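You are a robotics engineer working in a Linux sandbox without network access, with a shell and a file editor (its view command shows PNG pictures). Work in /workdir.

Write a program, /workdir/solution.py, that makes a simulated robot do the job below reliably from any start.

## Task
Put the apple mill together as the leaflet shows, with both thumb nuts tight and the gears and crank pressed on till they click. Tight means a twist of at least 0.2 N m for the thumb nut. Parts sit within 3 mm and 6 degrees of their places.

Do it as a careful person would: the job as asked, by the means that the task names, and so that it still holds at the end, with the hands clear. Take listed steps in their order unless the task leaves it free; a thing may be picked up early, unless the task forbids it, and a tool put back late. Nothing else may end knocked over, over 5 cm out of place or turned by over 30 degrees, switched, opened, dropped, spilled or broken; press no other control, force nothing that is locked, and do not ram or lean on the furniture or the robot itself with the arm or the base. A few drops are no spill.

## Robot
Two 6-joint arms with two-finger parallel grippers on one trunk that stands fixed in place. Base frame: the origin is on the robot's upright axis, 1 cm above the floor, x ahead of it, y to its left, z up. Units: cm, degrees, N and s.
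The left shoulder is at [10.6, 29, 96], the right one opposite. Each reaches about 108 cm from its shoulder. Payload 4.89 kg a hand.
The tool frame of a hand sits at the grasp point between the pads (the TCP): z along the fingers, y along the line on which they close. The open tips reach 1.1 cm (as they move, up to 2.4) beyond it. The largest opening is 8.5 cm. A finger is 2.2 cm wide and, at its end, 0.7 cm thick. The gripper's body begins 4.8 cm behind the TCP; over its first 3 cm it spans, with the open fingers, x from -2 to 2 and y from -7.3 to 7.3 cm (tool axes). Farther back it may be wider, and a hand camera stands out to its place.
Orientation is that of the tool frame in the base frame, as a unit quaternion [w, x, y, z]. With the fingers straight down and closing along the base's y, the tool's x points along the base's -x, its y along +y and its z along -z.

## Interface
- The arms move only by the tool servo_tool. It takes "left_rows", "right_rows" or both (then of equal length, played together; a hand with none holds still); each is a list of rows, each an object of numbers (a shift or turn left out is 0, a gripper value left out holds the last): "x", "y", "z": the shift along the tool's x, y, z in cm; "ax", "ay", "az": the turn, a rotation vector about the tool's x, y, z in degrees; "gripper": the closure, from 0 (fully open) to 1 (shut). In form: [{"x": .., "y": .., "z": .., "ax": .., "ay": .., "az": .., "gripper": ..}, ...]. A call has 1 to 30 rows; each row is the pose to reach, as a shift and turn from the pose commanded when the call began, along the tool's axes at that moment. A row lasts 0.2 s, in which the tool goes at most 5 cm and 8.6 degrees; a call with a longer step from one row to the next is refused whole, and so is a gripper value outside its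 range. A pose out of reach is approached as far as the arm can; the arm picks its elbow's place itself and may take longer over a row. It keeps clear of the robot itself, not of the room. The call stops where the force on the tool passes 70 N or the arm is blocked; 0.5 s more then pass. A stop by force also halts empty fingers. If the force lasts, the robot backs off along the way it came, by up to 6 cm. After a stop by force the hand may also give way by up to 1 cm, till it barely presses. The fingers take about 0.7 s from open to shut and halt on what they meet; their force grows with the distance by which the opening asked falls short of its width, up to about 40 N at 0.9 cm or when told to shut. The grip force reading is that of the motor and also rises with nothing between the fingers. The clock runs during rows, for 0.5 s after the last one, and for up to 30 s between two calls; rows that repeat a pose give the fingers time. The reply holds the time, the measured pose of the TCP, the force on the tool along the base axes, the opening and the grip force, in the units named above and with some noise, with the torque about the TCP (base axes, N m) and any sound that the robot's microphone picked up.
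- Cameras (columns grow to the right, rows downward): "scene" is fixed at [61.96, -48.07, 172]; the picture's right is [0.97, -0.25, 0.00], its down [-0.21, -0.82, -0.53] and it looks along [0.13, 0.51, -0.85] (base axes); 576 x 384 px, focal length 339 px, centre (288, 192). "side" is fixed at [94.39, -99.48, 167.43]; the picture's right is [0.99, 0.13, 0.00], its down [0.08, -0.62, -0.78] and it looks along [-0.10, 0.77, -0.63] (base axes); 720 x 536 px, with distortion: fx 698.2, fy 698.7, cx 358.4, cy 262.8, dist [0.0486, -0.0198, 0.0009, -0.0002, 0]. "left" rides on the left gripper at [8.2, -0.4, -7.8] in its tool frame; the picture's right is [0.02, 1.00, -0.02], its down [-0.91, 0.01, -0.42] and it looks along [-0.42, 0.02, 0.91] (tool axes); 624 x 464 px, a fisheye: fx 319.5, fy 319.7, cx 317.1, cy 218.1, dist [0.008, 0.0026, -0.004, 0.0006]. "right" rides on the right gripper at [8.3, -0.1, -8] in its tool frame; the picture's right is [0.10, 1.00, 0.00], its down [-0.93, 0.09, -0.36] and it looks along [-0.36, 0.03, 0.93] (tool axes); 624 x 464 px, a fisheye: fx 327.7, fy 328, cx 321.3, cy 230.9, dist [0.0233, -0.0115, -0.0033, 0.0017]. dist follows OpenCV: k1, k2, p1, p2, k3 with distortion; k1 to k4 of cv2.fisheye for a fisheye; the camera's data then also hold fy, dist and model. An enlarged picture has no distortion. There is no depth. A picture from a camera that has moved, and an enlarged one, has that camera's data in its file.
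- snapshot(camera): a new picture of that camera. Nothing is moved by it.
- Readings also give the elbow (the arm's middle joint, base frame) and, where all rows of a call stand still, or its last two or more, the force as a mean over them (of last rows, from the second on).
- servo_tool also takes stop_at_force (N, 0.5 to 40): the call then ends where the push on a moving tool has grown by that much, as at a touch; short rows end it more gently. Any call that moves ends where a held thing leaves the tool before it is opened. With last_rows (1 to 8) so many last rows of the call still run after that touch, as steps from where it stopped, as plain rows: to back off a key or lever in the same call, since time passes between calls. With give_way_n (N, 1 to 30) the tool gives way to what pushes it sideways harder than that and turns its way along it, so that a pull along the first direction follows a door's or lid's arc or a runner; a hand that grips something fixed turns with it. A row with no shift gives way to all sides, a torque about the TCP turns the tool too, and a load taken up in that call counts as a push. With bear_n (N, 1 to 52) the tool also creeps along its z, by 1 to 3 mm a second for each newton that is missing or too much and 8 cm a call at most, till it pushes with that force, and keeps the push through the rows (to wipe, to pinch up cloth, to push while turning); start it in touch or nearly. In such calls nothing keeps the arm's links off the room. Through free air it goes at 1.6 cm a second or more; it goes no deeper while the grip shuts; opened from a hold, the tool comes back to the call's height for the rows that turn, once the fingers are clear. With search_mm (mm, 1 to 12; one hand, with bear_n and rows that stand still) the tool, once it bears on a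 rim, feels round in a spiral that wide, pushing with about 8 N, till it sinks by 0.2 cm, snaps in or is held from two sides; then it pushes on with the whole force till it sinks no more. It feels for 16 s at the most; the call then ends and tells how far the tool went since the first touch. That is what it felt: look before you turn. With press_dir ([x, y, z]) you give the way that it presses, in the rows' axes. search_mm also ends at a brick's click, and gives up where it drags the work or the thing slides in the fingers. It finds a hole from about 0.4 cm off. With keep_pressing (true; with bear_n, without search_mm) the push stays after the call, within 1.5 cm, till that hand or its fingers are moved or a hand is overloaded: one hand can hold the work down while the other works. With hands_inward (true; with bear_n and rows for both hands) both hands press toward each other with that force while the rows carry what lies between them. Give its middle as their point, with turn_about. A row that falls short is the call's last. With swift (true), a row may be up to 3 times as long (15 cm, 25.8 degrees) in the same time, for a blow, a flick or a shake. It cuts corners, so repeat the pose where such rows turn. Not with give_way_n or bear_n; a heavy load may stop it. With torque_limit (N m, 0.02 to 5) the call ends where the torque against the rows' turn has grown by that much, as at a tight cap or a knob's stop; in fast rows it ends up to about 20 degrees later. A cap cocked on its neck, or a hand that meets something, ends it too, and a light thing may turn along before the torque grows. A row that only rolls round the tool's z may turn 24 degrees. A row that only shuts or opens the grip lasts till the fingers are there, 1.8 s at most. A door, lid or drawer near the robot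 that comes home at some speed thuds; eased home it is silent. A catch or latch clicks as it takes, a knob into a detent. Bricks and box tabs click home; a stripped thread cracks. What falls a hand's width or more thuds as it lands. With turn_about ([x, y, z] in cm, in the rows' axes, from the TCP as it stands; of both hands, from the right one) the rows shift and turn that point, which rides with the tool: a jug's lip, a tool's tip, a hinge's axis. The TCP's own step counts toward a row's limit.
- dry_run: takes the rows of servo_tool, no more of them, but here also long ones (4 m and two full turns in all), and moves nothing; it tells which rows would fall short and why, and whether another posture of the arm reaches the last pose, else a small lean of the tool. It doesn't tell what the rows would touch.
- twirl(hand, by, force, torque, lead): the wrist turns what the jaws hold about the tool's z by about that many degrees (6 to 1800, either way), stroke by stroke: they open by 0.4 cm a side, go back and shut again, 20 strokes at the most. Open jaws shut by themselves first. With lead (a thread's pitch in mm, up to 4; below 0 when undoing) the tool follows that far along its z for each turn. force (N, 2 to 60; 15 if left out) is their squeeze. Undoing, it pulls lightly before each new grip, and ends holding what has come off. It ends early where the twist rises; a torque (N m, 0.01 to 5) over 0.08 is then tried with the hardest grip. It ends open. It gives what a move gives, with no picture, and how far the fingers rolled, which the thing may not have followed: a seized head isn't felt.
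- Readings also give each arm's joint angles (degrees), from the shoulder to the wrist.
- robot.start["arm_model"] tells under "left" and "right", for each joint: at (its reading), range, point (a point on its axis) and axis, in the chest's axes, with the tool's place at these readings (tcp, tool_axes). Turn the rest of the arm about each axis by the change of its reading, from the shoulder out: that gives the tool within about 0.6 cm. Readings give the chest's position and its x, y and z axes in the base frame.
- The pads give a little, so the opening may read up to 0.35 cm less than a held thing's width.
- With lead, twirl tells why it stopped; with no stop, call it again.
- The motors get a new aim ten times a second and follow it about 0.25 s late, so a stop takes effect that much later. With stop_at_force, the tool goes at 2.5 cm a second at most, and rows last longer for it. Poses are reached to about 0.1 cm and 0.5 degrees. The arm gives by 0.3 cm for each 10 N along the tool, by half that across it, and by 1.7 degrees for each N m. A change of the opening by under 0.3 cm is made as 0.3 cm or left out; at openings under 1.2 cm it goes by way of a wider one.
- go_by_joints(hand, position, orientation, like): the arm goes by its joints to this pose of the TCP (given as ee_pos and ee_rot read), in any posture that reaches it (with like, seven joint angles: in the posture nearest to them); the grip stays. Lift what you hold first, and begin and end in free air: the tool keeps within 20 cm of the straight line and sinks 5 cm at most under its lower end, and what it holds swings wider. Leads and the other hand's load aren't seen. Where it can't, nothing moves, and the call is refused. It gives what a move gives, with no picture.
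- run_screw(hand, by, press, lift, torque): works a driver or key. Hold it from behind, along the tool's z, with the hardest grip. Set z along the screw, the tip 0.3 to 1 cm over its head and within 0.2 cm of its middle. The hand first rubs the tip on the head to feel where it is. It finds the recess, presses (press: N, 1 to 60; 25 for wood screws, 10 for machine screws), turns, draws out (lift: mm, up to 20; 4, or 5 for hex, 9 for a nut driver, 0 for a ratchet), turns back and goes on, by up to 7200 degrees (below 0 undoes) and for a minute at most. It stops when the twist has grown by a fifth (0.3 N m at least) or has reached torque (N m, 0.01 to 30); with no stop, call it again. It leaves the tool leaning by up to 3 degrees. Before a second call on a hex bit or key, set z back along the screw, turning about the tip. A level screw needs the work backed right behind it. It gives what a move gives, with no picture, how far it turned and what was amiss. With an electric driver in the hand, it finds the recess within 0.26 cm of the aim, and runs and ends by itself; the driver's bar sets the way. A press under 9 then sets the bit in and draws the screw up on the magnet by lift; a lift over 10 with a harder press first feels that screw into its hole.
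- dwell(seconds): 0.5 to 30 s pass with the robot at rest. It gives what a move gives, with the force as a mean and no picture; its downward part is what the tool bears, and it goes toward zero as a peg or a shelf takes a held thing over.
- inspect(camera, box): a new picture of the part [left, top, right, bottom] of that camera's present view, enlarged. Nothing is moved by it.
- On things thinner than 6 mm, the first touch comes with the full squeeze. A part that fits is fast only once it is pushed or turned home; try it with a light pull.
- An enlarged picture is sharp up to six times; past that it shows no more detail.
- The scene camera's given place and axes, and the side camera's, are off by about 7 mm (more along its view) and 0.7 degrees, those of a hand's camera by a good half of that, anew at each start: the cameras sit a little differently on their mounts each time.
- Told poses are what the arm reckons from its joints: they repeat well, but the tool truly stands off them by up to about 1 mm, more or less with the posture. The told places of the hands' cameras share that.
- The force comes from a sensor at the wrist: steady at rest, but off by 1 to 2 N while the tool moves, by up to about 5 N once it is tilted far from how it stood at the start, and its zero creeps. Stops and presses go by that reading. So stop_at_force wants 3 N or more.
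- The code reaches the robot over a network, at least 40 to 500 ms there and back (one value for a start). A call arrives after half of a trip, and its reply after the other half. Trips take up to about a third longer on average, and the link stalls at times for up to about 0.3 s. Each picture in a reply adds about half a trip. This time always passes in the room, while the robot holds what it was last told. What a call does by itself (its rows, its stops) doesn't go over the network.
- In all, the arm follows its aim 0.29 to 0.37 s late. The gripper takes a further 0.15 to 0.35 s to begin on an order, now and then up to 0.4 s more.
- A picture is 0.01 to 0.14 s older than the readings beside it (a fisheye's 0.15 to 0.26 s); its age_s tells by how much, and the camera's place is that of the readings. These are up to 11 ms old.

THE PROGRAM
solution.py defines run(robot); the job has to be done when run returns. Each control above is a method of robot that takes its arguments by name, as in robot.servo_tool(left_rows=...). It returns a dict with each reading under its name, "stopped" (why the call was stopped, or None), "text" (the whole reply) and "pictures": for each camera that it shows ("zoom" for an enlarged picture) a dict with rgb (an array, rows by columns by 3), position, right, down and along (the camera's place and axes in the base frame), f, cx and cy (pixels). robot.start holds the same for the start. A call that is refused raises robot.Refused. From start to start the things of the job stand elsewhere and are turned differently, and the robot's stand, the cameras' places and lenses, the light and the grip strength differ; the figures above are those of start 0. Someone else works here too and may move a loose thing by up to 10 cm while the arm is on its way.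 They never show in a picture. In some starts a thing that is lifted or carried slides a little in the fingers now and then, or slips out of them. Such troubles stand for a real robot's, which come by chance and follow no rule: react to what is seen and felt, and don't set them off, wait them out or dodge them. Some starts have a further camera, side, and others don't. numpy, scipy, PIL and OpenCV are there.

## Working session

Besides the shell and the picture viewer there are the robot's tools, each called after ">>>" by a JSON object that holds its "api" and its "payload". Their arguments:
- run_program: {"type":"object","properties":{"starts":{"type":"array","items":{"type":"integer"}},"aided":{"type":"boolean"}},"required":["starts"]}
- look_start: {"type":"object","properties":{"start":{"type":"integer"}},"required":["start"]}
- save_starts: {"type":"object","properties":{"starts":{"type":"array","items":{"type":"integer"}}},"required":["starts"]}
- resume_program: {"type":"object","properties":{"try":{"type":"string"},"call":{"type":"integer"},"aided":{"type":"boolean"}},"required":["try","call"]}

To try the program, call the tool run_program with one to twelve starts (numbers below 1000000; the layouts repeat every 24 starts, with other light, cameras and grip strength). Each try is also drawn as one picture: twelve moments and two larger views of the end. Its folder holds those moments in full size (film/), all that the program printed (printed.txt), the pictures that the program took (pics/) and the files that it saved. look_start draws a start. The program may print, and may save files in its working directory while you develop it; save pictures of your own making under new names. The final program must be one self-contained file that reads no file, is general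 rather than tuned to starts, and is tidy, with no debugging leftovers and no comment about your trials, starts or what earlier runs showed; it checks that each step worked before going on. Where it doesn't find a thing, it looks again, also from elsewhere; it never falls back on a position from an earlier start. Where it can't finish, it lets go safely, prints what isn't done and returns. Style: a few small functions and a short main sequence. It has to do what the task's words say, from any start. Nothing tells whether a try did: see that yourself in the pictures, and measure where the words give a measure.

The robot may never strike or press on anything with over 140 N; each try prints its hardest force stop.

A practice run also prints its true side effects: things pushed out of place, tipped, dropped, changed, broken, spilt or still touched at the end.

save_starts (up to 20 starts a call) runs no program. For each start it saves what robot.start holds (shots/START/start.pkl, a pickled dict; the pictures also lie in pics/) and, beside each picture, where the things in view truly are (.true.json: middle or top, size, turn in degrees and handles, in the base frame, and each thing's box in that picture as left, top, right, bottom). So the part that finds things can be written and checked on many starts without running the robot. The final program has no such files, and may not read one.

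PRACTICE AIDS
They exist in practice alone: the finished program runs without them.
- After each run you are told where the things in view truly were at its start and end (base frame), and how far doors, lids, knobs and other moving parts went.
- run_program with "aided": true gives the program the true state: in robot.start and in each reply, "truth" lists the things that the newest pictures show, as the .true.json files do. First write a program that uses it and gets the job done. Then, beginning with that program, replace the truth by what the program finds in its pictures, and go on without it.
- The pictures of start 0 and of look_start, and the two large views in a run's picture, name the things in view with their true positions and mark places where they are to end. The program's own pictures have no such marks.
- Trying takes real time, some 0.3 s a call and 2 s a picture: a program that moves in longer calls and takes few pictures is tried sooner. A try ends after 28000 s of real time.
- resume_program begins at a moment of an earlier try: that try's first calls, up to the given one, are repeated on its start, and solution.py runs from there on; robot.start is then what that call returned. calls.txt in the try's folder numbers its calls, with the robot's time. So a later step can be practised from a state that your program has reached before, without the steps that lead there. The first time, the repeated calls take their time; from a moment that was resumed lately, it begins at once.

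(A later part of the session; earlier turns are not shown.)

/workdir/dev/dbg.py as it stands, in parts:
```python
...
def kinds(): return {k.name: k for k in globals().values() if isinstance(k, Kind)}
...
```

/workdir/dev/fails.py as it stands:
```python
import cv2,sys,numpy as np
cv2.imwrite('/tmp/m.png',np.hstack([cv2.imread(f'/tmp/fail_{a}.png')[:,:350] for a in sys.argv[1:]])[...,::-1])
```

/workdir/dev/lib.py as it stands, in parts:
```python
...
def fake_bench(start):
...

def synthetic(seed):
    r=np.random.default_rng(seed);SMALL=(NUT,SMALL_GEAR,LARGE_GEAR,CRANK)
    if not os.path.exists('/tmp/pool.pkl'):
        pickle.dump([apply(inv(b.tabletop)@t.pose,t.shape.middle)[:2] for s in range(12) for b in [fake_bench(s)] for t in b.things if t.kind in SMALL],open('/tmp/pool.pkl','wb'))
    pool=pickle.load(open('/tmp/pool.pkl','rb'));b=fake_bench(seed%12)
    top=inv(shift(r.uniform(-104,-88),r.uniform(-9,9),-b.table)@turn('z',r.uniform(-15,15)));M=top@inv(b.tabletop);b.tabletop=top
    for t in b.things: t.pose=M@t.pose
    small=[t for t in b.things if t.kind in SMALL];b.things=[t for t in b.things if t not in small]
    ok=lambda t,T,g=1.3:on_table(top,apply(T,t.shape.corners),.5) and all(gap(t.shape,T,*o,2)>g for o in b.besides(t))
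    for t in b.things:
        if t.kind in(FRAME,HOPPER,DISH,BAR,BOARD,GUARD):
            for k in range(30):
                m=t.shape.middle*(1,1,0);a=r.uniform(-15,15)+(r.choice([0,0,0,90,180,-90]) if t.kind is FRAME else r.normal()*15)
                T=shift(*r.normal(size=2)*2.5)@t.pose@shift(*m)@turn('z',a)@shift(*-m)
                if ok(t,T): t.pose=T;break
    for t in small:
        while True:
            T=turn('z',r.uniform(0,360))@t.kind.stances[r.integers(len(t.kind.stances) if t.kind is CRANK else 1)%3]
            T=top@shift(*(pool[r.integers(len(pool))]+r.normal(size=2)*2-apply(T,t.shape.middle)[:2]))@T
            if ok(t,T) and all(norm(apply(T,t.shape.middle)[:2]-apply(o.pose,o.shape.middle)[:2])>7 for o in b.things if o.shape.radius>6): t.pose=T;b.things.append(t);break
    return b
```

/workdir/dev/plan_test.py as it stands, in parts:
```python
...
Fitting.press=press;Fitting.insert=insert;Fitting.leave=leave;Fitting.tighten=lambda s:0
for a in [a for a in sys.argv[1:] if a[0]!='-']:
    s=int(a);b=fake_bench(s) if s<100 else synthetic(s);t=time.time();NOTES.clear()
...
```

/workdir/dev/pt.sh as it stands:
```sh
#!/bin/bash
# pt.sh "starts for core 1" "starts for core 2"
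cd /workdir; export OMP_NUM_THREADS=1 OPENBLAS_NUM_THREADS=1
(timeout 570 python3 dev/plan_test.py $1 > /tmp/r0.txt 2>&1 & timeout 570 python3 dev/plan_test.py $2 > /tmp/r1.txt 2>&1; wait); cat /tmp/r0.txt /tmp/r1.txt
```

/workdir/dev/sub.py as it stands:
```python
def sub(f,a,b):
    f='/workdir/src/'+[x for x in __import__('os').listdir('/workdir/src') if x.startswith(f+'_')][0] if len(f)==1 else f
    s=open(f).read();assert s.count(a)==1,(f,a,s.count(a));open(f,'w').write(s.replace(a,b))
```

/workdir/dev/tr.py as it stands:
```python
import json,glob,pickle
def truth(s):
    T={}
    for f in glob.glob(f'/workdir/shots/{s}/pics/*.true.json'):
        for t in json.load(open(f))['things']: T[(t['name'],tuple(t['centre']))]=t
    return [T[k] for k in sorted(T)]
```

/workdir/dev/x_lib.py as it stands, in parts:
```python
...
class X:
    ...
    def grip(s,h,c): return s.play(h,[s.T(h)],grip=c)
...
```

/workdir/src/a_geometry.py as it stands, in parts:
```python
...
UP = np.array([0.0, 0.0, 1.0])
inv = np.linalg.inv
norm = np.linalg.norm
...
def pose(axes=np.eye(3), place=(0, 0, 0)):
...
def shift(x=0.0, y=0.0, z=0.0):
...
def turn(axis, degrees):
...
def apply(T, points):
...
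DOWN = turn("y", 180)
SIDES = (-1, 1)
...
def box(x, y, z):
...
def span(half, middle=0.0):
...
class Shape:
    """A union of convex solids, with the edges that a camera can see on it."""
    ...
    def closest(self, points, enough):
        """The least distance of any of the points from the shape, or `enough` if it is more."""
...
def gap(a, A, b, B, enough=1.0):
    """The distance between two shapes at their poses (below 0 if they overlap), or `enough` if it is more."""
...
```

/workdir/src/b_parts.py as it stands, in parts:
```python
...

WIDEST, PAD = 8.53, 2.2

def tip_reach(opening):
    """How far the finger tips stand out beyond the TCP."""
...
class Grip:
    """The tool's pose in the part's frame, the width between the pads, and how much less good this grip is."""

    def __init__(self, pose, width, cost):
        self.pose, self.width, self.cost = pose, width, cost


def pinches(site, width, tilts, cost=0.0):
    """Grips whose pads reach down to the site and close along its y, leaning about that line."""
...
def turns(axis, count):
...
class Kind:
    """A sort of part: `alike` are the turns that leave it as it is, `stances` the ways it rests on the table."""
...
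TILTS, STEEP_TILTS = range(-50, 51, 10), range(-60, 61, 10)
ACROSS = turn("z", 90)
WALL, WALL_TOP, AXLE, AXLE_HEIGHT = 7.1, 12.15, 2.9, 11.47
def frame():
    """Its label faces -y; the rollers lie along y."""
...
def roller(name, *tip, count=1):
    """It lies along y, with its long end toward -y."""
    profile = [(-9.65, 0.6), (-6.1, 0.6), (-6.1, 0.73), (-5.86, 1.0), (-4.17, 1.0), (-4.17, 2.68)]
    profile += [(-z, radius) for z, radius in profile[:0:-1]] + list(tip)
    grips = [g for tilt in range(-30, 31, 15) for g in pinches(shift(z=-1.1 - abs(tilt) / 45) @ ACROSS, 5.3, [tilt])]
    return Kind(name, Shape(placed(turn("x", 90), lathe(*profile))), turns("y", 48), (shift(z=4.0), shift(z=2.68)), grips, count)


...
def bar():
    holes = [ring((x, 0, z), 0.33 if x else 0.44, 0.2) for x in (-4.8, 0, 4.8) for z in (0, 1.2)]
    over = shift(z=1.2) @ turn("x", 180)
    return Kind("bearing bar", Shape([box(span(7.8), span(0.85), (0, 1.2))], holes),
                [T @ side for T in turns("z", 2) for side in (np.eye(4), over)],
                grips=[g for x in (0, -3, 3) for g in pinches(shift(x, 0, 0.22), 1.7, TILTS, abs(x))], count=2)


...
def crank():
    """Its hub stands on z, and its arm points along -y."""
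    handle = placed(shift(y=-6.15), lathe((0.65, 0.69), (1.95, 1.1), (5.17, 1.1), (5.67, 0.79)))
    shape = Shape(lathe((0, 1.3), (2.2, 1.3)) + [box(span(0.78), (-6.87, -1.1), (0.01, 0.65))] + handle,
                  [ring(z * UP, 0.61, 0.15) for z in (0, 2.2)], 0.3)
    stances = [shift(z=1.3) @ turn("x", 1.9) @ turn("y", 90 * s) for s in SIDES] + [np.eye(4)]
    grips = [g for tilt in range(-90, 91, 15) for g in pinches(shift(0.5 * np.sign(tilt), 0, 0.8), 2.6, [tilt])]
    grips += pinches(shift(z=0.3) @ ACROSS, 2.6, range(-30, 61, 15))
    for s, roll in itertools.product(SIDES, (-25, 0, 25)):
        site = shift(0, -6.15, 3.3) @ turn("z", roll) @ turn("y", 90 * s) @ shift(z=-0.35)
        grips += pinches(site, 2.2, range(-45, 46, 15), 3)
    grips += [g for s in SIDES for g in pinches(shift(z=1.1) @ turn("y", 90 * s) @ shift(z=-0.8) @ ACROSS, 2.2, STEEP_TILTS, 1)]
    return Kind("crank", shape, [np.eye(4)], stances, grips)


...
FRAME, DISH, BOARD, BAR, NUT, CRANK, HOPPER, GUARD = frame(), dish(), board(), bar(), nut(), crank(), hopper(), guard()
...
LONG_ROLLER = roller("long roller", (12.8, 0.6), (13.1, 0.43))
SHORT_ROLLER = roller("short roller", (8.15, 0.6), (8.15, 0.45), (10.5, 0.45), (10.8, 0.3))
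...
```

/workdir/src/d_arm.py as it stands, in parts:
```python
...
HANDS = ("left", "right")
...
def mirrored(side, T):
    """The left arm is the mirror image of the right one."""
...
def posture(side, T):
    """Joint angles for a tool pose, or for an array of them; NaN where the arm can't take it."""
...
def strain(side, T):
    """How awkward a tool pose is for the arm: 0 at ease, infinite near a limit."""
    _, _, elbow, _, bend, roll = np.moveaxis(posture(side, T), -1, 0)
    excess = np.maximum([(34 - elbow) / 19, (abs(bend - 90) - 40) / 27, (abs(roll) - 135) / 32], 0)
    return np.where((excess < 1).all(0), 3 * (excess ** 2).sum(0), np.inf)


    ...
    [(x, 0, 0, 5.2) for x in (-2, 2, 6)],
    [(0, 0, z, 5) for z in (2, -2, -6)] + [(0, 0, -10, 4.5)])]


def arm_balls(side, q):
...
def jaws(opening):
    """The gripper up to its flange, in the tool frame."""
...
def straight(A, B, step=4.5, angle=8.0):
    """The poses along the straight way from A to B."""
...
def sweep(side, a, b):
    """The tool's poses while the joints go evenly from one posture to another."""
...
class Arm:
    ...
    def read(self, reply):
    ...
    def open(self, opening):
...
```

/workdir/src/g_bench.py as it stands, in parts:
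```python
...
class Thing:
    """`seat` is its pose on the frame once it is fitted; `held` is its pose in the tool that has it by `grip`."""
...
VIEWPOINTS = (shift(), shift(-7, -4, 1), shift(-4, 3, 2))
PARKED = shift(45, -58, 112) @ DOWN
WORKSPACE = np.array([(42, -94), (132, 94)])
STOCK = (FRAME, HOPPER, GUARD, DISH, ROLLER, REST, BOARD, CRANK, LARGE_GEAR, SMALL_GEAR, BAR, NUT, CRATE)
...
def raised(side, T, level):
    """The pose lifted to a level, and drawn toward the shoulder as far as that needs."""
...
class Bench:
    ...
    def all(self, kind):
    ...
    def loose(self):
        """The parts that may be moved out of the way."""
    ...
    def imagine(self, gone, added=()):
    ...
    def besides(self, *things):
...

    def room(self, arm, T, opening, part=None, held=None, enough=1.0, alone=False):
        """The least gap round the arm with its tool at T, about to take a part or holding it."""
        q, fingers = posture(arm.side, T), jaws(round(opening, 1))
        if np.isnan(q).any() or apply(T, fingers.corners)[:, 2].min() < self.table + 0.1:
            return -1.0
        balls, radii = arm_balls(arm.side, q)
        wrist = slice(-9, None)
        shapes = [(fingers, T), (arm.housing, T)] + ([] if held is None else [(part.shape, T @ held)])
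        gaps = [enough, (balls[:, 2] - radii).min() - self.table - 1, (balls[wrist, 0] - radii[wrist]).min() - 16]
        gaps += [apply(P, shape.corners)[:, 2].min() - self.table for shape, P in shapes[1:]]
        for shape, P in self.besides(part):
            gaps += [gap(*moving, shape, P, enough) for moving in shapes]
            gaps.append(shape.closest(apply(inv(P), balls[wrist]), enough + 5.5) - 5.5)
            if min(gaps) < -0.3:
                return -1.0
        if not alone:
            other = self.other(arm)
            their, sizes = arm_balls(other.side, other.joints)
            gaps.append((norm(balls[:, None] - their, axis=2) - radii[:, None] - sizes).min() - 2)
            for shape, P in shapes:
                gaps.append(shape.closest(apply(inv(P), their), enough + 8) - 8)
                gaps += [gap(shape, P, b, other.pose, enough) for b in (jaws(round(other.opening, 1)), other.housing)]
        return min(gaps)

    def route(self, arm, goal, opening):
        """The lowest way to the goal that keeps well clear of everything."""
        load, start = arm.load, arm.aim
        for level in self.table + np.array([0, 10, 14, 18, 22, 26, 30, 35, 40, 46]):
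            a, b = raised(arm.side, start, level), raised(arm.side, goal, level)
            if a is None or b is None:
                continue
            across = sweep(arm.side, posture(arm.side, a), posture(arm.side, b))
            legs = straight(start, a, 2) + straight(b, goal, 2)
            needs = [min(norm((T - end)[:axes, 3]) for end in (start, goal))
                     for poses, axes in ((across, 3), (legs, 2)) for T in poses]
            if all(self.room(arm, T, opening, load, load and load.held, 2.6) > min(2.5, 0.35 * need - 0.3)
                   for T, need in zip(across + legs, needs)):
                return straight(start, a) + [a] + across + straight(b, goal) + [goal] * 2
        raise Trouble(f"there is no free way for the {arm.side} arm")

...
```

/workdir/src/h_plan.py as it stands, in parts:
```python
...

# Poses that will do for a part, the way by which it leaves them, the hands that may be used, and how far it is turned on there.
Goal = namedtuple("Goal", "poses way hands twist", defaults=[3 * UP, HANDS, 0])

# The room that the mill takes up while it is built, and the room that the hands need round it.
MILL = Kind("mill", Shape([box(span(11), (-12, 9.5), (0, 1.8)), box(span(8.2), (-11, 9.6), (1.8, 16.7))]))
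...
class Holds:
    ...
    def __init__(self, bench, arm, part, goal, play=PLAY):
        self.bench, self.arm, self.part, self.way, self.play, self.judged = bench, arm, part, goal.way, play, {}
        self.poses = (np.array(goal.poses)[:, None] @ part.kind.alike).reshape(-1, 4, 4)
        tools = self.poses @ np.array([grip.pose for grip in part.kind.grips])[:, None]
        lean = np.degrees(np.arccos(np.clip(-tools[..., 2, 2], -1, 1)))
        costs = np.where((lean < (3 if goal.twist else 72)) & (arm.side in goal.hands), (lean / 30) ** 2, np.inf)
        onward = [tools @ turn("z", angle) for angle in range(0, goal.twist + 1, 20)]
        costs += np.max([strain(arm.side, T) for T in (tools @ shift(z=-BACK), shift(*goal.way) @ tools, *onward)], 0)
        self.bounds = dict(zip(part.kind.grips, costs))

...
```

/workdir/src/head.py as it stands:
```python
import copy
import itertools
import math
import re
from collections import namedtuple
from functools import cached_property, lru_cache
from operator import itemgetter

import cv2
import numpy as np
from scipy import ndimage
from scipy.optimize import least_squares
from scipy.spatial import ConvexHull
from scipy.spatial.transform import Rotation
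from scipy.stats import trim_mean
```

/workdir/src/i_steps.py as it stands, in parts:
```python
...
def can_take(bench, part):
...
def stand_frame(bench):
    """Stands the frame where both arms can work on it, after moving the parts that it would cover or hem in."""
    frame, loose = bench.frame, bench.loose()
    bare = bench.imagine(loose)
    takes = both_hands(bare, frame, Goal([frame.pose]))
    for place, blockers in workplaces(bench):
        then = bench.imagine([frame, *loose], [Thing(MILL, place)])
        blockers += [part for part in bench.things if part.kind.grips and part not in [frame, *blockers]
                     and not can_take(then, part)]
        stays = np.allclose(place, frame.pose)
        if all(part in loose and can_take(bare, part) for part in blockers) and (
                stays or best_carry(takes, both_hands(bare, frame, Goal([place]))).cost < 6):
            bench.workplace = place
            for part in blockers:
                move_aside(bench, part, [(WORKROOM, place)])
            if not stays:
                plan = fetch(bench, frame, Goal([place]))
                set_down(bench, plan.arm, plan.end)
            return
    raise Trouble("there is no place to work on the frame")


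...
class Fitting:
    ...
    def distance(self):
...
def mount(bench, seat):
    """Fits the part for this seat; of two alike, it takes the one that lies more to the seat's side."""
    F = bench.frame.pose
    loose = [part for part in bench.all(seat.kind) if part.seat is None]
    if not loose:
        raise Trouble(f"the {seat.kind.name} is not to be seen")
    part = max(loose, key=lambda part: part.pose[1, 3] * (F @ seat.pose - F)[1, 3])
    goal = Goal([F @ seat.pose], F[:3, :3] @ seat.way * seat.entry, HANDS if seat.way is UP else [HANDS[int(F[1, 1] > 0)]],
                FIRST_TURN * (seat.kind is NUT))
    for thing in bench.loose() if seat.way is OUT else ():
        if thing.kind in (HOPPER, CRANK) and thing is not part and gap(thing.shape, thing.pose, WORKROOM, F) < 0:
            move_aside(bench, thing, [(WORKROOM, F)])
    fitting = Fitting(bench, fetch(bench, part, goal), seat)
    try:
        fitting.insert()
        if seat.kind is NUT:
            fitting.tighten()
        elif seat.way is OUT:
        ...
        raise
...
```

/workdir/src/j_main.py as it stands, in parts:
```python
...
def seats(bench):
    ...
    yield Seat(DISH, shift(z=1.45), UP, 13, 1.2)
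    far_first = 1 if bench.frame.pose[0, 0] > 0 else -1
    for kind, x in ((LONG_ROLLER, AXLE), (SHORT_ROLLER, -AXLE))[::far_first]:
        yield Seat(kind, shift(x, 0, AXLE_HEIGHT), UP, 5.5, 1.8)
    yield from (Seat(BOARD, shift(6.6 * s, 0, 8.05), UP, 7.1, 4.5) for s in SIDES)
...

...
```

```bash
cd /workdir && cat > /tmp/t.py <<'EOF'
exec(open('/workdir/dev/lib.py').read())
def far(t):
    p=apply(t.pose,t.shape.middle);return round(float(np.hypot(p[0]-6,abs(p[1])-42)))
for s in [*range(12),101,102,111,112,113,124,126,127,129,130,132]:
    b=fake_bench(s) if s<100 else synthetic(s);P=[t for t in b.things if t.kind.grips]
    bare=b.imagine(b.loose()+[b.frame]);none=b.imagine(b.things)
    print(s,sorted([(far(t),t.kind.name) for t in P])[:-4:-1],'| cant',[(t.kind.name,far(t),can_take(none,t)) for t in P if not can_take(bare,t)])
EOF
python3 /tmp/t.py;  python3 dev/fails.py 101 124 129 116 134
```

```text
0 [(104, 'crank'), (89, 'hopper'), (85, 'long roller')] | cant []
1 [(106, 'small gear'), (100, 'hopper'), (90, 'frame')] | cant []
2 [(90, 'hopper'), (87, 'frame'), (79, 'finger guard')] | cant []
3 [(89, 'long roller'), (84, 'bearing bar'), (83, 'short roller')] | cant []
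4 [(101, 'bearing bar'), (94, 'hopper'), (91, 'short roller')] | cant []
5 [(97, 'short roller'), (88, 'long roller'), (88, 'bearing bar')] | cant []
6 [(88, 'hopper'), (82, 'frame'), (79, 'finger guard')] | cant []
7 [(106, 'hopper'), (99, 'pulp dish'), (87, 'long roller')] | cant []
8 [(93, 'hopper'), (91, 'bearing bar'), (86, 'frame')] | cant []
9 [(101, 'hopper'), (99, 'bearing bar'), (98, 'bearing bar')] | cant []
10 [(100, 'hopper'), (91, 'bearing bar'), (89, 'finger guard')] | cant []
11 [(95, 'thumb nut'), (92, 'short roller'), (86, 'thumb nut')] | cant []
101 [(100, 'short roller'), (92, 'long roller'), (84, 'finger guard')] | cant [('short roller', 100, True)]
102 [(113, 'crank'), (98, 'hopper'), (91, 'frame')] | cant [('crank', 113, False)]
111 [(105, 'thumb nut'), (99, 'hopper'), (94, 'short roller')] | cant [('bearing bar', 90, True)]
112 [(115, 'short roller'), (111, 'long roller'), (105, 'finger guard')] | cant [('long roller', 111, False), ('short roller', 115, False)]
113 [(110, 'bearing bar'), (101, 'bearing bar'), (99, 'short roller')] | cant [('bearing bar', 110, False), ('short roller', 99, True)]
124 [(104, 'short roller'), (100, 'finger guard'), (99, 'long roller')] | cant [('short roller', 104, True)]
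126 [(117, 'thumb nut'), (102, 'bearing bar'), (99, 'frame')] | cant [('bearing bar', 102, False), ('thumb nut', 117, False)]
127 [(100, 'long roller'), (99, 'short roller'), (99, 'bearing bar')] | cant [('bearing bar', 93, True)]
129 [(104, 'long roller'), (99, 'short roller'), (84, 'finger guard')] | cant [('long roller', 104, True)]
130 [(97, 'bearing bar'), (95, 'short roller'), (91, 'hopper')] | cant [('bearing bar', 97, False)]
132 [(104, 'long roller'), (95, 'short roller'), (87, 'frame')] | cant [('long roller', 104, True)]
```

View /tmp/m.png

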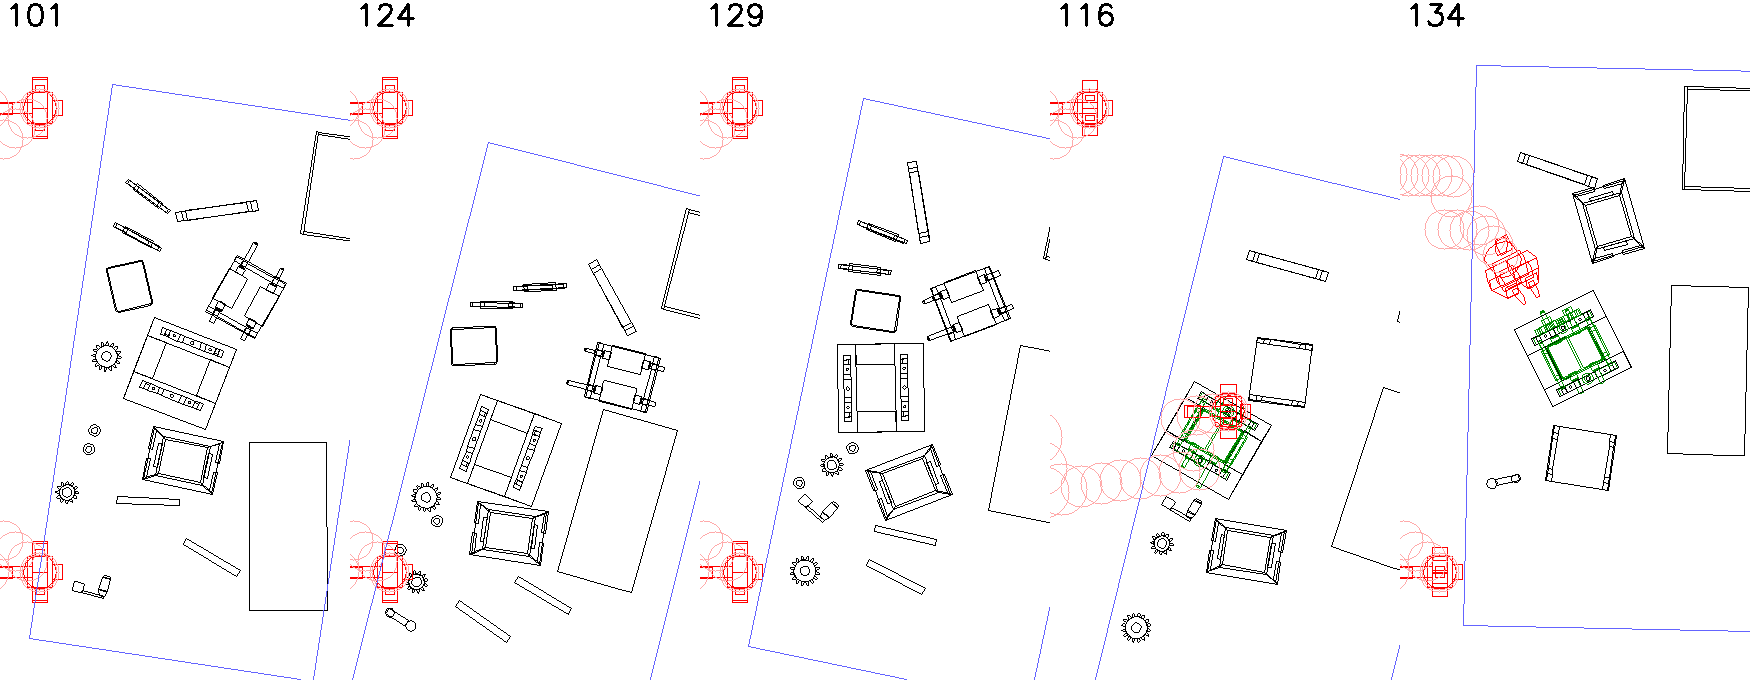

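```bash
cd /workdir && python3 - <<'EOF'
exec(open('dev/sub.py').read())
sub('b','''    """The tool's pose in the part's frame, the width between the pads, and how much less good this grip is."""
''','''    """The tool's pose in the part's frame, the width between the pads, and how much less good this grip is.

    A grip that costs ROUGH or more serves to shift a part on the table, but not to fit it."""
''')
sub('b','WIDEST, PAD = 8.53, 2.2','WIDEST, PAD, ROUGH = 8.53, 2.2, 6')
sub('b','''for tilt in range(-30, 31, 15) for g in pinches(shift(z=-1.1 - abs(tilt) / 45) @ ACROSS, 5.3, [tilt])]''',
'''for tilt in range(-60, 61, 15) for g in pinches(ACROSS @ turn("y", tilt) @ shift(z=-1.2), 5.3, [0])]''')
sub('b','''    return Kind("bearing bar", Shape([box(span(7.8), span(0.85), (0, 1.2))], holes),
                [T @ side for T in turns("z", 2) for side in (np.eye(4), over)],
                grips=[g for x in (0, -3, 3) for g in pinches(shift(x, 0, 0.22), 1.7, TILTS, abs(x))], count=2)''',
'''    grips = [g for x in (0, -3, 3) for g in pinches(shift(x, 0, 0.22), 1.7, STEEP_TILTS, abs(x))]
    grips += [g for s in SIDES for g in pinches(shift(z=0.96) @ turn("x", 18 * s), 1.7, TILTS[1::2], ROUGH)]
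    return Kind("bearing bar", Shape([box(span(7.8), span(0.85), (0, 1.2))], holes),
                [T @ side for T in turns("z", 2) for side in (np.eye(4), over)], grips=grips, count=2)''')
sub('b',"range(-45, 46, 15), 3)","range(-45, 46, 15), ROUGH)")
sub('h','''# Poses that will do for a part, the way by which it leaves them, the hands that may be used, and how far it is turned on there.
Goal = namedtuple("Goal", "poses way hands twist", defaults=[3 * UP, HANDS, 0])''','''# Poses that will do for a part, the way by which it leaves them, the hands that may be used,
# how far it is turned on there, and whether it takes a firm grip.
Goal = namedtuple("Goal", "poses way hands twist firm", defaults=[3 * UP, HANDS, 0, False])''')
sub('h','''        self.bounds = dict(zip''','''        costs[[goal.firm and grip.cost >= ROUGH for grip in part.kind.grips]] = np.inf
        self.bounds = dict(zip''')
sub('i','FIRST_TURN * (seat.kind is NUT))','FIRST_TURN * (seat.kind is NUT), True)')
sub('i','''        then = bench.imagine([frame, *loose], [Thing(MILL, place)])
        blockers += [part for part in bench.things if part.kind.grips and part not in [frame, *blockers]
                     and not can_take(then, part)]''','''        then = bench.imagine(parts, [Thing(MILL, place)])
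        blockers += [part for part in parts if part not in [frame, *blockers] and not can_take(then, part)]''')
sub('i','''    bare = bench.imagine(loose)
''','''    bare, parts = bench.imagine(loose), [thing for thing in bench.things if thing.kind.grips]
''')
sub('j','''    far_first = 1 if bench.frame.pose[0, 0] > 0 else -1
    for kind, x in ((LONG_ROLLER, AXLE), (SHORT_ROLLER, -AXLE))[::far_first]:
''','''    far_first = ((LONG_ROLLER, AXLE), (SHORT_ROLLER, -AXLE))[::1 if bench.frame.pose[0, 0] > 0 else -1]
    for kind, x in sorted(far_first, key=lambda roller: not any(can_take(bench, part) for part in bench.all(roller[0]))):
''')
EOF
cat > dev/gripcheck.py <<'EOF'
exec(open('/workdir/dev/lib.py').read())
for k in kinds().values():
    bad=[]
    for g in k.grips[::2]:
        J=jaws(round(g.width+.6,1));d=min(gap(J,g.pose@shift(z=-z),k.shape,np.eye(4)) for z in(0,1,2,4))
        tip=tip_reach(g.width);P=np.mgrid[-1.05:1.1:.1,0:1,tip-3.7:tip:.1].reshape(3,-1).T
        area=[round(float((k.shape.distance(apply(g.pose,P+(0,s*g.width/2,0)))<.12).sum()*.01),1) for s in SIDES]
        if d<.15 or min(area)<.5: bad.append((g.pose[:3,2].round(1).tolist(),round(float(d),2),area))
    if k.grips: print(k.name,len(k.grips),bad)
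EOF
python3 dev/gripcheck.py; for s in 116 134; do python3 dev/plan_test.py $s -v 2>&1 | tail -14 | cut -c1-160; done
```

```text
frame 20 []
pulp dish 88 [([0.0, 0.8, -0.6], 0.15, [5.1, 5.1]), ([-0.0, -0.8, -0.6], 0.15, [5.1, 5.1])]
scraper board 22 []
bearing bar 98 [([0.6, -0.2, -0.7], 0.24, [0.0, 0.2]), ([0.3, -0.3, -0.9], 0.23, [0.0, 0.4]), ([0.0, -0.3, -1.0], 0.23, [0.2, 1.1]), ([-0.3, -0.3, -0.9], 0.23, [0.0, 0.4]), ([-0.6, -0.2, -0.7], 0.24, [0.0, 0.2]), ([0.6, 0.2, -0.7], 0.24, [0.2, 0.0]), ([0.3, 0.3, -0.9], 0.23, [0.4, 0.0]), ([0.0, 0.3, -1.0], 0.23, [1.1, 0.2]), ([-0.3, 0.3, -0.9], 0.23, [0.4, 0.0]), ([-0.6, 0.2, -0.7], 0.24, [0.2, 0.0])]
thumb nut 22 []
crank 176 [([1.0, 0.0, 0.0], 0.15, [1.4, 1.4]), ([-1.0, 0.0, -0.0], 0.15, [1.4, 1.4]), ([0.6, -0.3, 0.7], 0.03, [0.6, 0.7]), ([-0.6, -0.3, 0.7], 0.03, [0.6, 0.7]), ([0.5, 0.9, 0.0], 0.1, [3.5, 4.0]), ([-0.5, 0.9, -0.0], 0.1, [4.0, 3.5])]
hopper 28 [([0.6, -0.2, -0.7], 0.14, [6.0, 6.5]), ([-0.6, -0.2, -0.7], 0.14, [6.0, 6.5])]
finger guard 66 []
roller 18 [([0.0, 0.9, -0.5], -0.07, [3.9, 3.9]), ([0.0, 0.7, -0.7], 0.12, [3.2, 3.2]), ([-0.0, -0.7, -0.7], 0.12, [3.2, 3.2]), ([-0.0, -0.9, -0.5], -0.07, [3.9, 3.9])]
long roller 18 [([0.0, 0.9, -0.5], -0.07, [3.9, 3.9]), ([0.0, 0.7, -0.7], 0.12, [3.2, 3.2]), ([-0.0, -0.7, -0.7], 0.12, [3.2, 3.2]), ([-0.0, -0.9, -0.5], -0.07, [3.9, 3.9])]
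short roller 18 [([0.0, 0.9, -0.5], -0.07, [3.9, 3.9]), ([0.0, 0.7, -0.7], 0.12, [3.2, 3.2]), ([-0.0, -0.7, -0.7], 0.12, [3.2, 3.2]), ([-0.0, -0.9, -0.5], -0.07, [3.9, 3.9])]
small gear 26 []
large gear 26 []
    plan scraper board right 1.1 direct [ 81.72 -27.3   82.25] tool z [ 0. -0. -1.] [ 0.  0. -1.]
        hover off [ 0.  0.  0.  0.  0. -0.]
    plan bearing bar right 2.4 direct [ 72.45 -30.15  86.35] tool z [-0. -0. -1.] [ 0. -0. -1.]
        hover off [0. 0. 0. 0. 0. 0.]
    plan bearing bar right 2.4 direct [ 79.55 -17.85  86.35] tool z [ 0.  0. -1.] [ 0. -0. -1.]
        hover off [0. 0. 0. 0. 0. 0.]
    plan thumb nut right 8.0 stopover [72.  -3.  74.2] tool z [ 0.17 -0.04 -0.98] [ 0.17  0.01 -0.98]
    plan thumb nut right 0.6 direct [ 72.45 -30.15  87.55] tool z [ 0.  0. -1.] [ 0. -0. -1.]
        hover off [0. 0. 0. 0. 0. 0.]
    plan thumb nut left 7.6 stopover [72.  -3.  74.2] tool z [ 0. -0. -1.] [ 0.  0. -1.]
    plan thumb nut right 0.6 direct [ 79.55 -17.85  87.55] tool z [ 0.  0. -1.] [ 0.  0. -1.]
        hover off [0. 0. 0. 0. 0. 0.]
    plan small gear right 5.5 direct [ 69.41 -29.61  85.67] tool z [ 0.76 -0.08 -0.64] [ 0.32  0.56 -0.77]
116 [ 95. -33.] 167 -> [ 76. -24.] -30 nutL0 fraR1 disR0 rolR0 rolR4 boaR2 boaR1 barR2 barR2 nutR8> nutR1 nutL8> nutR1 geaR5 FAIL there is no free way for the r
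        hover off [-0.  0.  0.  0.  0. -0.]
    plan bearing bar right 2.4 direct [81.93 -9.65 86.25] tool z [ 0. -0. -1.] [ 0.  0. -1.]
        hover off [ 0.  0.  0.  0.  0. -0.]
    plan thumb nut left 0.6 direct [75.67  3.1  87.45] tool z [ 0. -0. -1.] [ 0.  0. -1.]
        hover off [-0.  0.  0.  0.  0.  0.]
    plan thumb nut right 0.6 direct [81.93 -9.65 87.45] tool z [ 0. -0. -1.] [ 0.  0. -1.]
        hover off [-0. -0.  0.  0.  0.  0.]
    plan small gear right 13.3 stopover [63.   9.  74.1] tool z [ 0.34 -0.01 -0.94] [ 0.32  0.12 -0.94]
    plan small gear left 5.4 direct [77.81  5.32 85.57] tool z [ 0.6   0.23 -0.77] [ 0.34 -0.69 -0.64]
        hover off [0. 0. 0. 0. 0. 0.]
    plan large gear left 5.9 direct [72.61  2.77 85.57] tool z [ 0.49  0.41 -0.77] [ 0.45 -0.63 -0.63]
        hover off [0. 0. 0. 0. 0. 0.]
    plan crank left 5.7 direct [71.31  5.41 85.57] tool z [ 0.69  0.15 -0.71] [ 0.31 -0.63 -0.71]
134 [79. -3.] -154 -> [79. -3.] -154 disL0 rolR0 rolR3 boaL1 boaL1 barR2 barR2 nutL1 nutR1 geaR13> geaL5 geaL6 craL6 FAIL there is no free way for the left arm 
```

```bash
cd /workdir && cat > /tmp/dbgroute.py <<'EOF'
src=open('/workdir/dev/plan_test.py').read();i=src.index("for a in [a for a in sys.argv")
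exec(src[:i])
_route=Bench.route
def route(self,arm,goal,opening):
    try: return _route(self,arm,goal,opening)
    except Trouble:
        start=arm.aim;load=arm.load;print('start',start[:3,3],posture(arm.side,start),'goal',goal[:3,3],posture(arm.side,goal))
        for level in self.table+np.array([22,30,40]):
            a,b=raised(arm.side,start,level),raised(arm.side,goal,level)
            if a is None or b is None: print(level,a is None,b is None);continue
            for L in (straight(start,a,2),sweep(arm.side,posture(arm.side,a),posture(arm.side,b)),straight(b,goal,2)):
                print(level,np.array([self.room(arm,T,opening,load,load and load.held,2.6) for T in L]).round(1))
        raise
Bench.route=route
exec(src[i:])
EOF
python3 /tmp/dbgroute.py 116 134 | cut -c1-200
```

```text
start [ 79.55 -17.85  99.57] [ 8.25 40.04 56.94 96.98 90.    8.25] goal [ 55.08 -50.06  83.95] [-36.46  33.41 149.7  228.94  67.31 -20.54]
96.2 [2.6]
96.2 [2.6 2.6 2.6 2.6 2.6 2.6 2.6 2.6 2.6 2.6 2.6 2.1]
96.2 [2.1 2.  2.  1.9 1.9 1.8 1.8]
104.2 [2.6 2.6 2.6]
104.2 [2.6 2.6 2.6 2.6 2.6 2.6 2.6 2.6 2.6 2.6 2.6 2.3]
104.2 [2.3 2.2 2.2 2.2 2.1 2.1 2.  1.9 1.9 1.8 1.8]
114.2 [2.6 2.6 2.6 2.6 2.6 2.6 2.6 2.6]
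114.2 [2.6 2.6 2.6 2.6 2.6 2.6 2.6 2.6 2.6 2.6 2.6 2.4]
114.2 [2.4 2.4 2.4 2.3 2.3 2.3 2.2 2.2 2.2 2.1 2.1 2.  1.9 1.9 1.8 1.8]
116 [ 95. -33.] 167 -> [ 76. -24.] -30 nutL0 fraR1 disR0 rolR0 rolR4 boaR2 boaR1 barR2 barR2 nutR8> nutR1 nutL8> nutR1 geaR5 FAIL there is no free way for the right arm 7 s
start [66.59 12.09 92.08] [  1.44  27.65 117.72 181.82  51.62 -54.6 ] goal [ 50.84 -37.4   83.27] [  62.52   69.79   39.4   124.14  132.96 -111.39]
96.1 [2.6 2.6 2.6]
96.1 [ 2.6  2.6  1.9  0.8 -0.2  0.3  0.2 -0.2  1.7  2.6  2.6  2.6  2.6  2.6  2.6  2.6  2.6  1.9]
96.1 [ 1.7  1.1  0.8  0.7  0.4 -0.1 -0.4]
104.1 [2.6 2.6 2.6 2.6 2.6 2.6 2.6]
104.1 [2.6 2.6 2.6 2.6 2.6 2.6 2.6 2.6 2.6 2.6 2.6 2.6 2.6 2.6 2.6 2.6 2.6 2.6]
104.1 [ 2.6  2.5  2.1  1.9  1.8  1.2  0.8  0.7  0.5 -0.1 -0.4]
114.1 [2.6 2.6 2.6 2.6 2.6 2.6 2.6 2.6 2.6 2.6 2.6 2.6]
114.1 [2.6 2.6 2.6 2.6 2.6 2.6 2.6 2.6 2.6 2.6 2.6 2.6 2.6 2.6 2.6 2.6 2.6 1.7]
114.1 [ 2.1  2.4  2.5  2.   1.8  1.8  1.6  1.2  1.   1.1  0.7  0.4  0.3  0.3 -0.2 -0.4]
134 [79. -3.] -154 -> [79. -3.] -154 disL0 rolR0 rolR3 boaL1 boaL1 barR2 barR2 nutL1 nutR1 geaR13> geaL5 geaL6 craL6 FAIL there is no free way for the left arm 8 s
```

```bash
cd /workdir && python3 - <<'EOF'
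exec(open('dev/sub.py').read())
s=open('src/g_bench.py').read();i=s.index("    def room(");j=s.index("    def route(")
s=s[:i]+'''    def room(self, arm, T, opening, part=None, held=None, enough=1.0, alone=False):
        """The least gap round the arm with its tool at T, about to take a part or holding it.

        If it works alone, the other arm counts as parked."""
        q, fingers, other = posture(arm.side, T), jaws(round(opening, 1)), self.other(arm)
        if np.isnan(q).any() or apply(T, fingers.corners)[:, 2].min() < self.table + 0.1:
            return -1.0
        balls, radii = arm_balls(arm.side, q)
        if (balls[WRIST, 0] - radii[WRIST]).min() < TRUNK_FRONT:
            return -1.0
        shapes = [(fingers, T), (arm.housing, T)] + ([] if held is None else [(part.shape, T @ held)])
        gaps = [enough, (balls[:, 2] - radii).min() - self.table - 1]
        gaps += [apply(P, shape.corners)[:, 2].min() - self.table for shape, P in shapes[1:]]
        there = mirrored(other.side, PARKED) if alone else other.pose
        for shape, P in self.besides(part) + [(jaws(round(other.opening, 1)), there), (other.housing, there)]:
            gaps += [gap(*moving, shape, P, enough) for moving in shapes]
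            gaps.append(shape.closest(apply(inv(P), balls[WRIST]), enough + 5.5) - 5.5)
            if min(gaps) < -0.3:
                return -1.0
        their, sizes = arm_balls(other.side, PARKED_JOINTS if alone else other.joints)
        gaps.append((norm(balls[:, None] - their, axis=2) - radii[:, None] - sizes).min() - 2)
        return min(gaps + [shape.closest(apply(inv(P), their), enough + 8) - 8 for shape, P in shapes])

'''+s[j:]
open('src/g_bench.py','w').write(s)
sub('g','PARKED = shift(45, -58, 112) @ DOWN\n','PARKED = shift(40, -68, 113) @ turn("z", -45) @ DOWN\nPARKED_JOINTS = posture("right", PARKED)\n')
sub('d','''(0, 0, -10, 4.5)])]
''','''(0, 0, -10, 4.5)])]
WRIST, TRUNK_FRONT = slice(-9, None), 16
''')
sub('g','''        for level in self.table + np.array([0, 10, 14, 18, 22, 26, 30, 35, 40, 46]):
''','''        for margin, level in itertools.product((2.5, 0.8), self.table + np.array([0, 10, 14, 18, 22, 26, 30, 35, 40, 46])):
''')
sub('g','min(2.5, 0.35','min(margin, 0.35')
sub('d','''    excess = np.maximum([(34 - elbow) / 19,''','''    excess = np.maximum([(abs(elbow - 85) - 51) / 19,''')
sub('b','''for tilt in range(-60, 61, 15) for g in pinches(ACROSS @ turn("y", tilt) @ shift(z=-1.2), 5.3, [0])]''',
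'''for tilt in TILTS for g in pinches(ACROSS @ turn("y", tilt) @ shift(z=(tilt / 80) ** 2 - 1.2), 5.3, [0])]''')
sub('b','''        grips += pinches(site, 2.2, range(-45, 46, 15), ROUGH)''','''        grips += pinches(site, 2.2, range(-45 * s, 31 * s, 15 * s), ROUGH)''')
sub('b','''pinches(shift(z=0.96) @ turn("x", 18 * s), 1.7, TILTS[1::2], ROUGH)''','''pinches(shift(0, 0.5 * s, 0.82) @ turn("x", 15 * s), 1.7, TILTS[1::2], ROUGH)''')
s=open('dev/lib.py').read()
s=s.replace("def synthetic(seed):","def synthetic(seed):\n    while True:\n        b=synthetic1(seed);seed+=120000\n        if max(np.hypot(p[0]-6,abs(p[1])-42)-2*(t.kind in(HOPPER,GUARD)) for t in b.things if t.kind.grips for p in [apply(t.pose,t.shape.middle)])<105: return b\ndef synthetic1(seed):")
open('dev/lib.py','w').write(s)
EOF
python3 dev/gripcheck.py | grep -e roller -e crank -e bar
```

```text
bearing bar 98 [([0.6, -0.2, -0.7], -0.23, [0.0, 0.5]), ([0.3, -0.2, -0.9], -0.23, [0.0, 0.8]), ([0.0, -0.3, -1.0], -0.23, [0.0, 1.5]), ([-0.3, -0.2, -0.9], -0.23, [0.0, 0.8]), ([-0.6, -0.2, -0.7], -0.23, [0.0, 0.5]), ([0.6, 0.2, -0.7], -0.23, [0.5, 0.0]), ([0.3, 0.2, -0.9], -0.23, [0.8, 0.0]), ([0.0, 0.3, -1.0], -0.23, [1.5, 0.0]), ([-0.3, 0.2, -0.9], -0.23, [0.8, 0.0]), ([-0.6, 0.2, -0.7], -0.23, [0.5, 0.0])]
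crank 164 [([1.0, 0.0, 0.0], 0.15, [1.4, 1.4]), ([-1.0, 0.0, -0.0], 0.15, [1.4, 1.4]), ([0.5, 0.9, 0.0], 0.1, [3.5, 4.0]), ([-0.5, 0.9, -0.0], 0.1, [4.0, 3.5])]
roller 22 []
long roller 22 []
short roller 22 []
```

```bash
cd /workdir && python3 - <<'EOF'
exec(open('dev/sub.py').read())
sub('b','''[g for s in SIDES for g in pinches(shift(0, 0.5 * s, 0.82) @ turn("x", 15 * s), 1.7, TILTS[1::2], ROUGH)]''','''[g for x in (-5.5, 0, 5.5) for yaw in (-20, 20)
              for g in pinches(shift(x, 0, 0.22) @ turn("z", yaw), 2.1, (-50, -35, 35, 50), ROUGH)]''')
EOF
dev/pt.sh "101 102 111 112 113 116 $(seq 136 147)" "124 126 127 129 130 132 134 $(seq 148 159)" | awk '{printf "%s", $0; print ""}' | sed -e 's/.*\] [-0-9]* \(.*\) ok/& /' | cut -c1-200
```

```text
101 [80. -7.] -21 -> [74. -8.] -165 geaL0 fraR0 disL0 rolL0 FAIL there is no way to move the short roller 7 s
102 [ 93. -23.] 84 -> [ 78. -18.] -165 disL0 geaR0 fraR0 disL0 rolR0 rolR3 boaR1 boaR2 barR2 barR2 nutR1 nutR1 geaL5 geaR13> geaL6 craR26> craL17> craL6 hopL1 guaL3 ok  17 s
111 [86.  8.] -179 -> [76. 16.] 0 fraL2 disL0 rolR0 rolR4 boaL1 boaL1 barR3 barR5 nutR2 nutL1 geaR5 geaR6 craR17> craR6 hopL1 guaL0 ok  9 s
112 [90. 14.] 96 -> [78. 14.] 0 geaL0 fraL0 disL0 rolL4 FAIL there is no way to move the long roller 5 s
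113 [86. 14.] 86 -> [82. 16.] -30 fraL0 disL1 rolL0 rolL4 boaL1 boaL2 barR3 barR13> barL2 nutR8> nutL1 nutL1 geaR5 geaR6 craL24> craR17> craR6 hopL1 guaL0 ok  18 s
116 [ 95. -33.] 167 -> [ 76. -24.] -30 nutL0 fraR1 disR0 rolR0 rolR4 boaR2 boaR1 barR2 barR2 nutR8> nutR1 nutL8> nutR1 geaR5 geaR6 craR27> craL17> craR6 hopR1 guaL2 ok  14 s
136 [77. 17.] 16 -> [78. 18.] 0 fraL0 disL0 rolL2 rolL3 boaL1 boaL1 barR3 barR16> barL2 nutR8> nutL1 nutL1 hopR1 geaR5 geaR6 craL17> craR6 hopR1 guaL0 ok  16 s
137 [78.  3.] 176 -> [78.  3.] 176 disL0 rolL1 rolL3 boaL1 boaL1 barR7 barR9 nutL1 nutR1 hopR1 geaL5 geaR13> geaL6 craL6 hopR1 guaL0 ok  12 s
138 [92. -9.] -89 -> [ 78. -12.] -165 disL0 craL0 nutR0 fraR0 disL0 rolR0 rolR3 boaR2 boaL2 barR3 barR2 nutL8> nutR1 nutR1 geaL5 geaR13> geaL6 craL24> craL17> craL6 hopL1 guaL1 ok  22 s
139 [86. 13.] 28 -> [78. 16.] -15 geaL0 fraL0 disL0 rolR2 rolR5 boaL1 boaL1 barR3 barR11> barL3 nutR4 nutL1 geaL12> geaR5 geaR6 craR19> craR6 hopL1 guaL0 ok  14 s
140 [ 90. -16.] -116 -> [ 84. -20.] -165 fraR0 disR0 rolL2 rolR3 FAIL there is no way to move the scraper board 3 s
141 [81.  9.] -86 -> [76. 12.] -30 geaL0 fraL0 disL0 rolL0 rolL3 boaL1 boaL1 barR4 hopR1 barR10> barL2 nutR1 nutR8> nutL1 geaL12> geaR5 geaR6 craR6 hopL1 guaL0 ok  15 s
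142 [95.  2.] -85 -> [80.  4.] 0 fraL1 disL0 rolR0 rolR4 boaL1 boaL2 barR5 barR3 nutR1 nutR9> nutL1 geaR5 geaR6 craR8 hopL1 guaL2 ok  9 s
143 [83. -2.] 99 -> [74. -2.] 180 craR0 fraL0 disL0 rolL0 rolL3 boaL1 boaL1 barR2 barR2 nutR1 nutR1 hopR1 geaL5 geaR13> geaL6 craR24> craL6 hopR1 guaL0 ok  17 s
144 [82. 15.] -83 -> [76. 18.] 0 fraL0 disL0 rolL0 rolL3 boaL1 boaL1 barR3 barR5 nutL1 nutL1 hopR1 geaR5 geaR6 craL24> craR17> craR6 hopR1 guaL0 ok  16 s
145 [ 86. -10.] -2 -> [ 76. -12.] -150 geaL0 fraR3 disR0 rolR0 rolR3 boaL2 boaL2 barR2 barR2 nutL10> nutL1 nutR1 geaL6 geaL6 craR13> craL6 hopL1 guaL2 ok  11 s
146 [87.  7.] -153 -> [74.  0.] 180 nutL0 fraL0 disL0 rolR0 rolR3 boaL1 boaL1 barR2 barR2 nutL1 nutR1 hopL1 geaL6 geaL6 craR16> craL6 hopL1 guaL0 ok  11 s
147 [78. -9.] -18 -> [ 76. -12.] 180 fraR0 disL1 rolR0 rolR3 boaR1 boaL1 barR2 barR2 nutL1 nutR1 geaL5 geaL6 craR18> craL6 hopL1 guaL1 ok  11 s
124 [ 73. -27.] 70 -> [ 66. -24.] 15 geaL1 fraR0 disR0 rolR7 rolR10 boaR1 boaL2 barR2 barR2 nutR1 nutR1 hopR1 geaR5 geaR7 craR7 hopR1 guaL3 ok  65 s
126 [ 80. -32.] 168 -> [ 80. -26.] -15 fraR2 disR0 rolR0 rolR3 boaR1 boaR1 barR2 barR2 nutR1 nutR1 hopR1 geaR5 geaR6 craR17> craR6 hopR1 guaR0 ok  10 s
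127 [91. 11.] -78 -> [78. 16.] 0 geaL0 fraL0 disL0 rolR3 rolR5 boaL1 boaL1 barR5 barR6 nutR9> nutL2 nutL1 geaL12> geaR5 geaR6 craR26> craR6 hopL1 guaL0 ok  12 s
129 [ 79. -12.] 91 -> [ 74. -14.] 180 fraR0 disL0 rolL1 rolL9 boaR2 boaL1 barR14> barL2 barR2 nutR10> nutL1 nutR1 hopR1 geaL5 geaR13> geaL6 craR22> craL8 hopR1 guaL1 ok  19 s
130 [84. 17.] -74 -> [82. 18.] 0 fraL0 disL0 rolR1 rolR4 boaL1 boaL1 barR20> barL2 barL3 nutR8> nutL1 nutL1 geaR5 geaR6 craL24> craR17> craR6 hopL1 guaL0 ok  19 s
132 [ 91. -17.] -89 -> [ 78. -16.] 180 fraR0 disR1 rolL1 rolL7 boaR3 boaL2 barR2 barR2 nutR2 nutR1 hopR1 geaL5 geaR13> geaL6 craR13> craL6 hopR1 guaL1 ok  11 s
134 [79. -3.] -154 -> [79. -3.] -154 disL0 rolR0 rolR3 boaL1 boaL1 barR2 barR2 nutL1 nutR1 geaR13> geaL5 geaL6 craL8 hopL1 guaL1 ok  9 s
148 [84. 14.] -90 -> [78. 14.] -150 fraL0 disL0 rolL0 rolL6 boaL1 boaL1 barR4 barR3 nutL1 nutL1 hopR1 geaL5 FAIL the other hand can't get behind the frame 7 s
149 [ 75. -18.] 77 -> [ 76. -16.] -15 fraR0 disL0 rolL1 rolL6 boaL1 boaR2 barR2 barR3 nutR1 nutR2 hopR1 geaR6 geaR6 craL13> craR6 hopR1 guaL1 ok  11 s
150 [ 98. -23.] -12 -> [ 78. -22.] 0 disL0 fraR0 disL2 rolR0 rolR3 boaL2 boaR1 barR3 barR2 nutR1 nutR1 geaR5 geaR6 craR24> craL17> craR6 hopR1 guaL4 ok  11 s
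151 [ 81. -11.] 105 -> [ 78. -14.] -165 craR0 fraR0 disL0 rolR0 rolR3 boaL2 boaL2 barR13> barR2 barR2 nutR1 nutR1 geaL7 geaL6 craR13> craL6 hopL1 guaR1 ok  16 s
152 [96. 23.] 100 -> [78. 20.] 0 craL1 nutR0 fraL0 disL0 rolL0 rolL3 boaL1 boaL1 barR3 barR22> barL3 nutR8> nutL1 nutR8> nutL1 hopR2 geaR5 geaR6 craL13> craR6 hopR2 guaL0 ok  22 s
153 [68. 13.] -1 -> [68. 12.] -150 fraL0 disL0 rolL0 rolL4 boaL2 boaL1 barR2 barR3 nutL1 nutR1 hopR1 geaL5 geaL6 craR25> craL10 hopR1 guaL0 ok  12 s
154 [77. 11.] 108 -> [76. 10.] -165 fraL0 disL0 rolR1 rolR4 boaL1 boaL1 barL3 barR18> barL2 nutR8> nutL1 nutR1 geaL5 geaL9 craR18> craL6 hopL1 guaL0 ok  18 s
155 [92.  4.] -72 -> [76.  2.] 180 geaL0 fraL1 disL0 rolL0 rolL3 boaL1 boaL1 barR17> barL3 barR2 nutR2 nutR1 geaL5 geaR13> geaL6 craR13> craL6 hopR1 guaL0 ok  21 s
156 [87.  3.] -85 -> [76.  2.] 180 nutL0 fraL0 disL0 rolL0 rolL4 boaL1 boaL1 hopL5 barR3 barR2 nutL1 nutR9> nutR1 geaL5 geaL7 craR13> craL6 hopL1 guaL0 ok  14 s
157 [96.  5.] -82 -> [76. -4.] 0 geaL0 fraL1 disL0 rolR1 rolR5 boaL1 boaL2 barR19> barL3 barR2 nutR1 nutR1 geaL12> geaR5 geaR6 craR14> craR6 hopL1 guaL0 ok  20 s
158 [81. -8.] -65 -> [ 80. -12.] -165 fraR0 disR0 rolR0 rolR3 boaR2 boaR1 barR2 barR2 nutR1 nutR1 hopR1 geaL5 geaL6 craR17> craL6 hopR1 guaL2 ok  10 s
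159 [82.  2.] -172 -> [74. 10.] -30 geaL0 fraR0 disL1 rolR0 rolR4 boaL1 boaL1 barR2 barR5 nutR1 nutR8> nutL1 geaR5 geaL13> geaR6 FAIL the other hand can't get behind the frame 15 s
```

```bash
cd /workdir && python3 dev/fails.py 101 112 140 148 159
```

```text
(no output)
```

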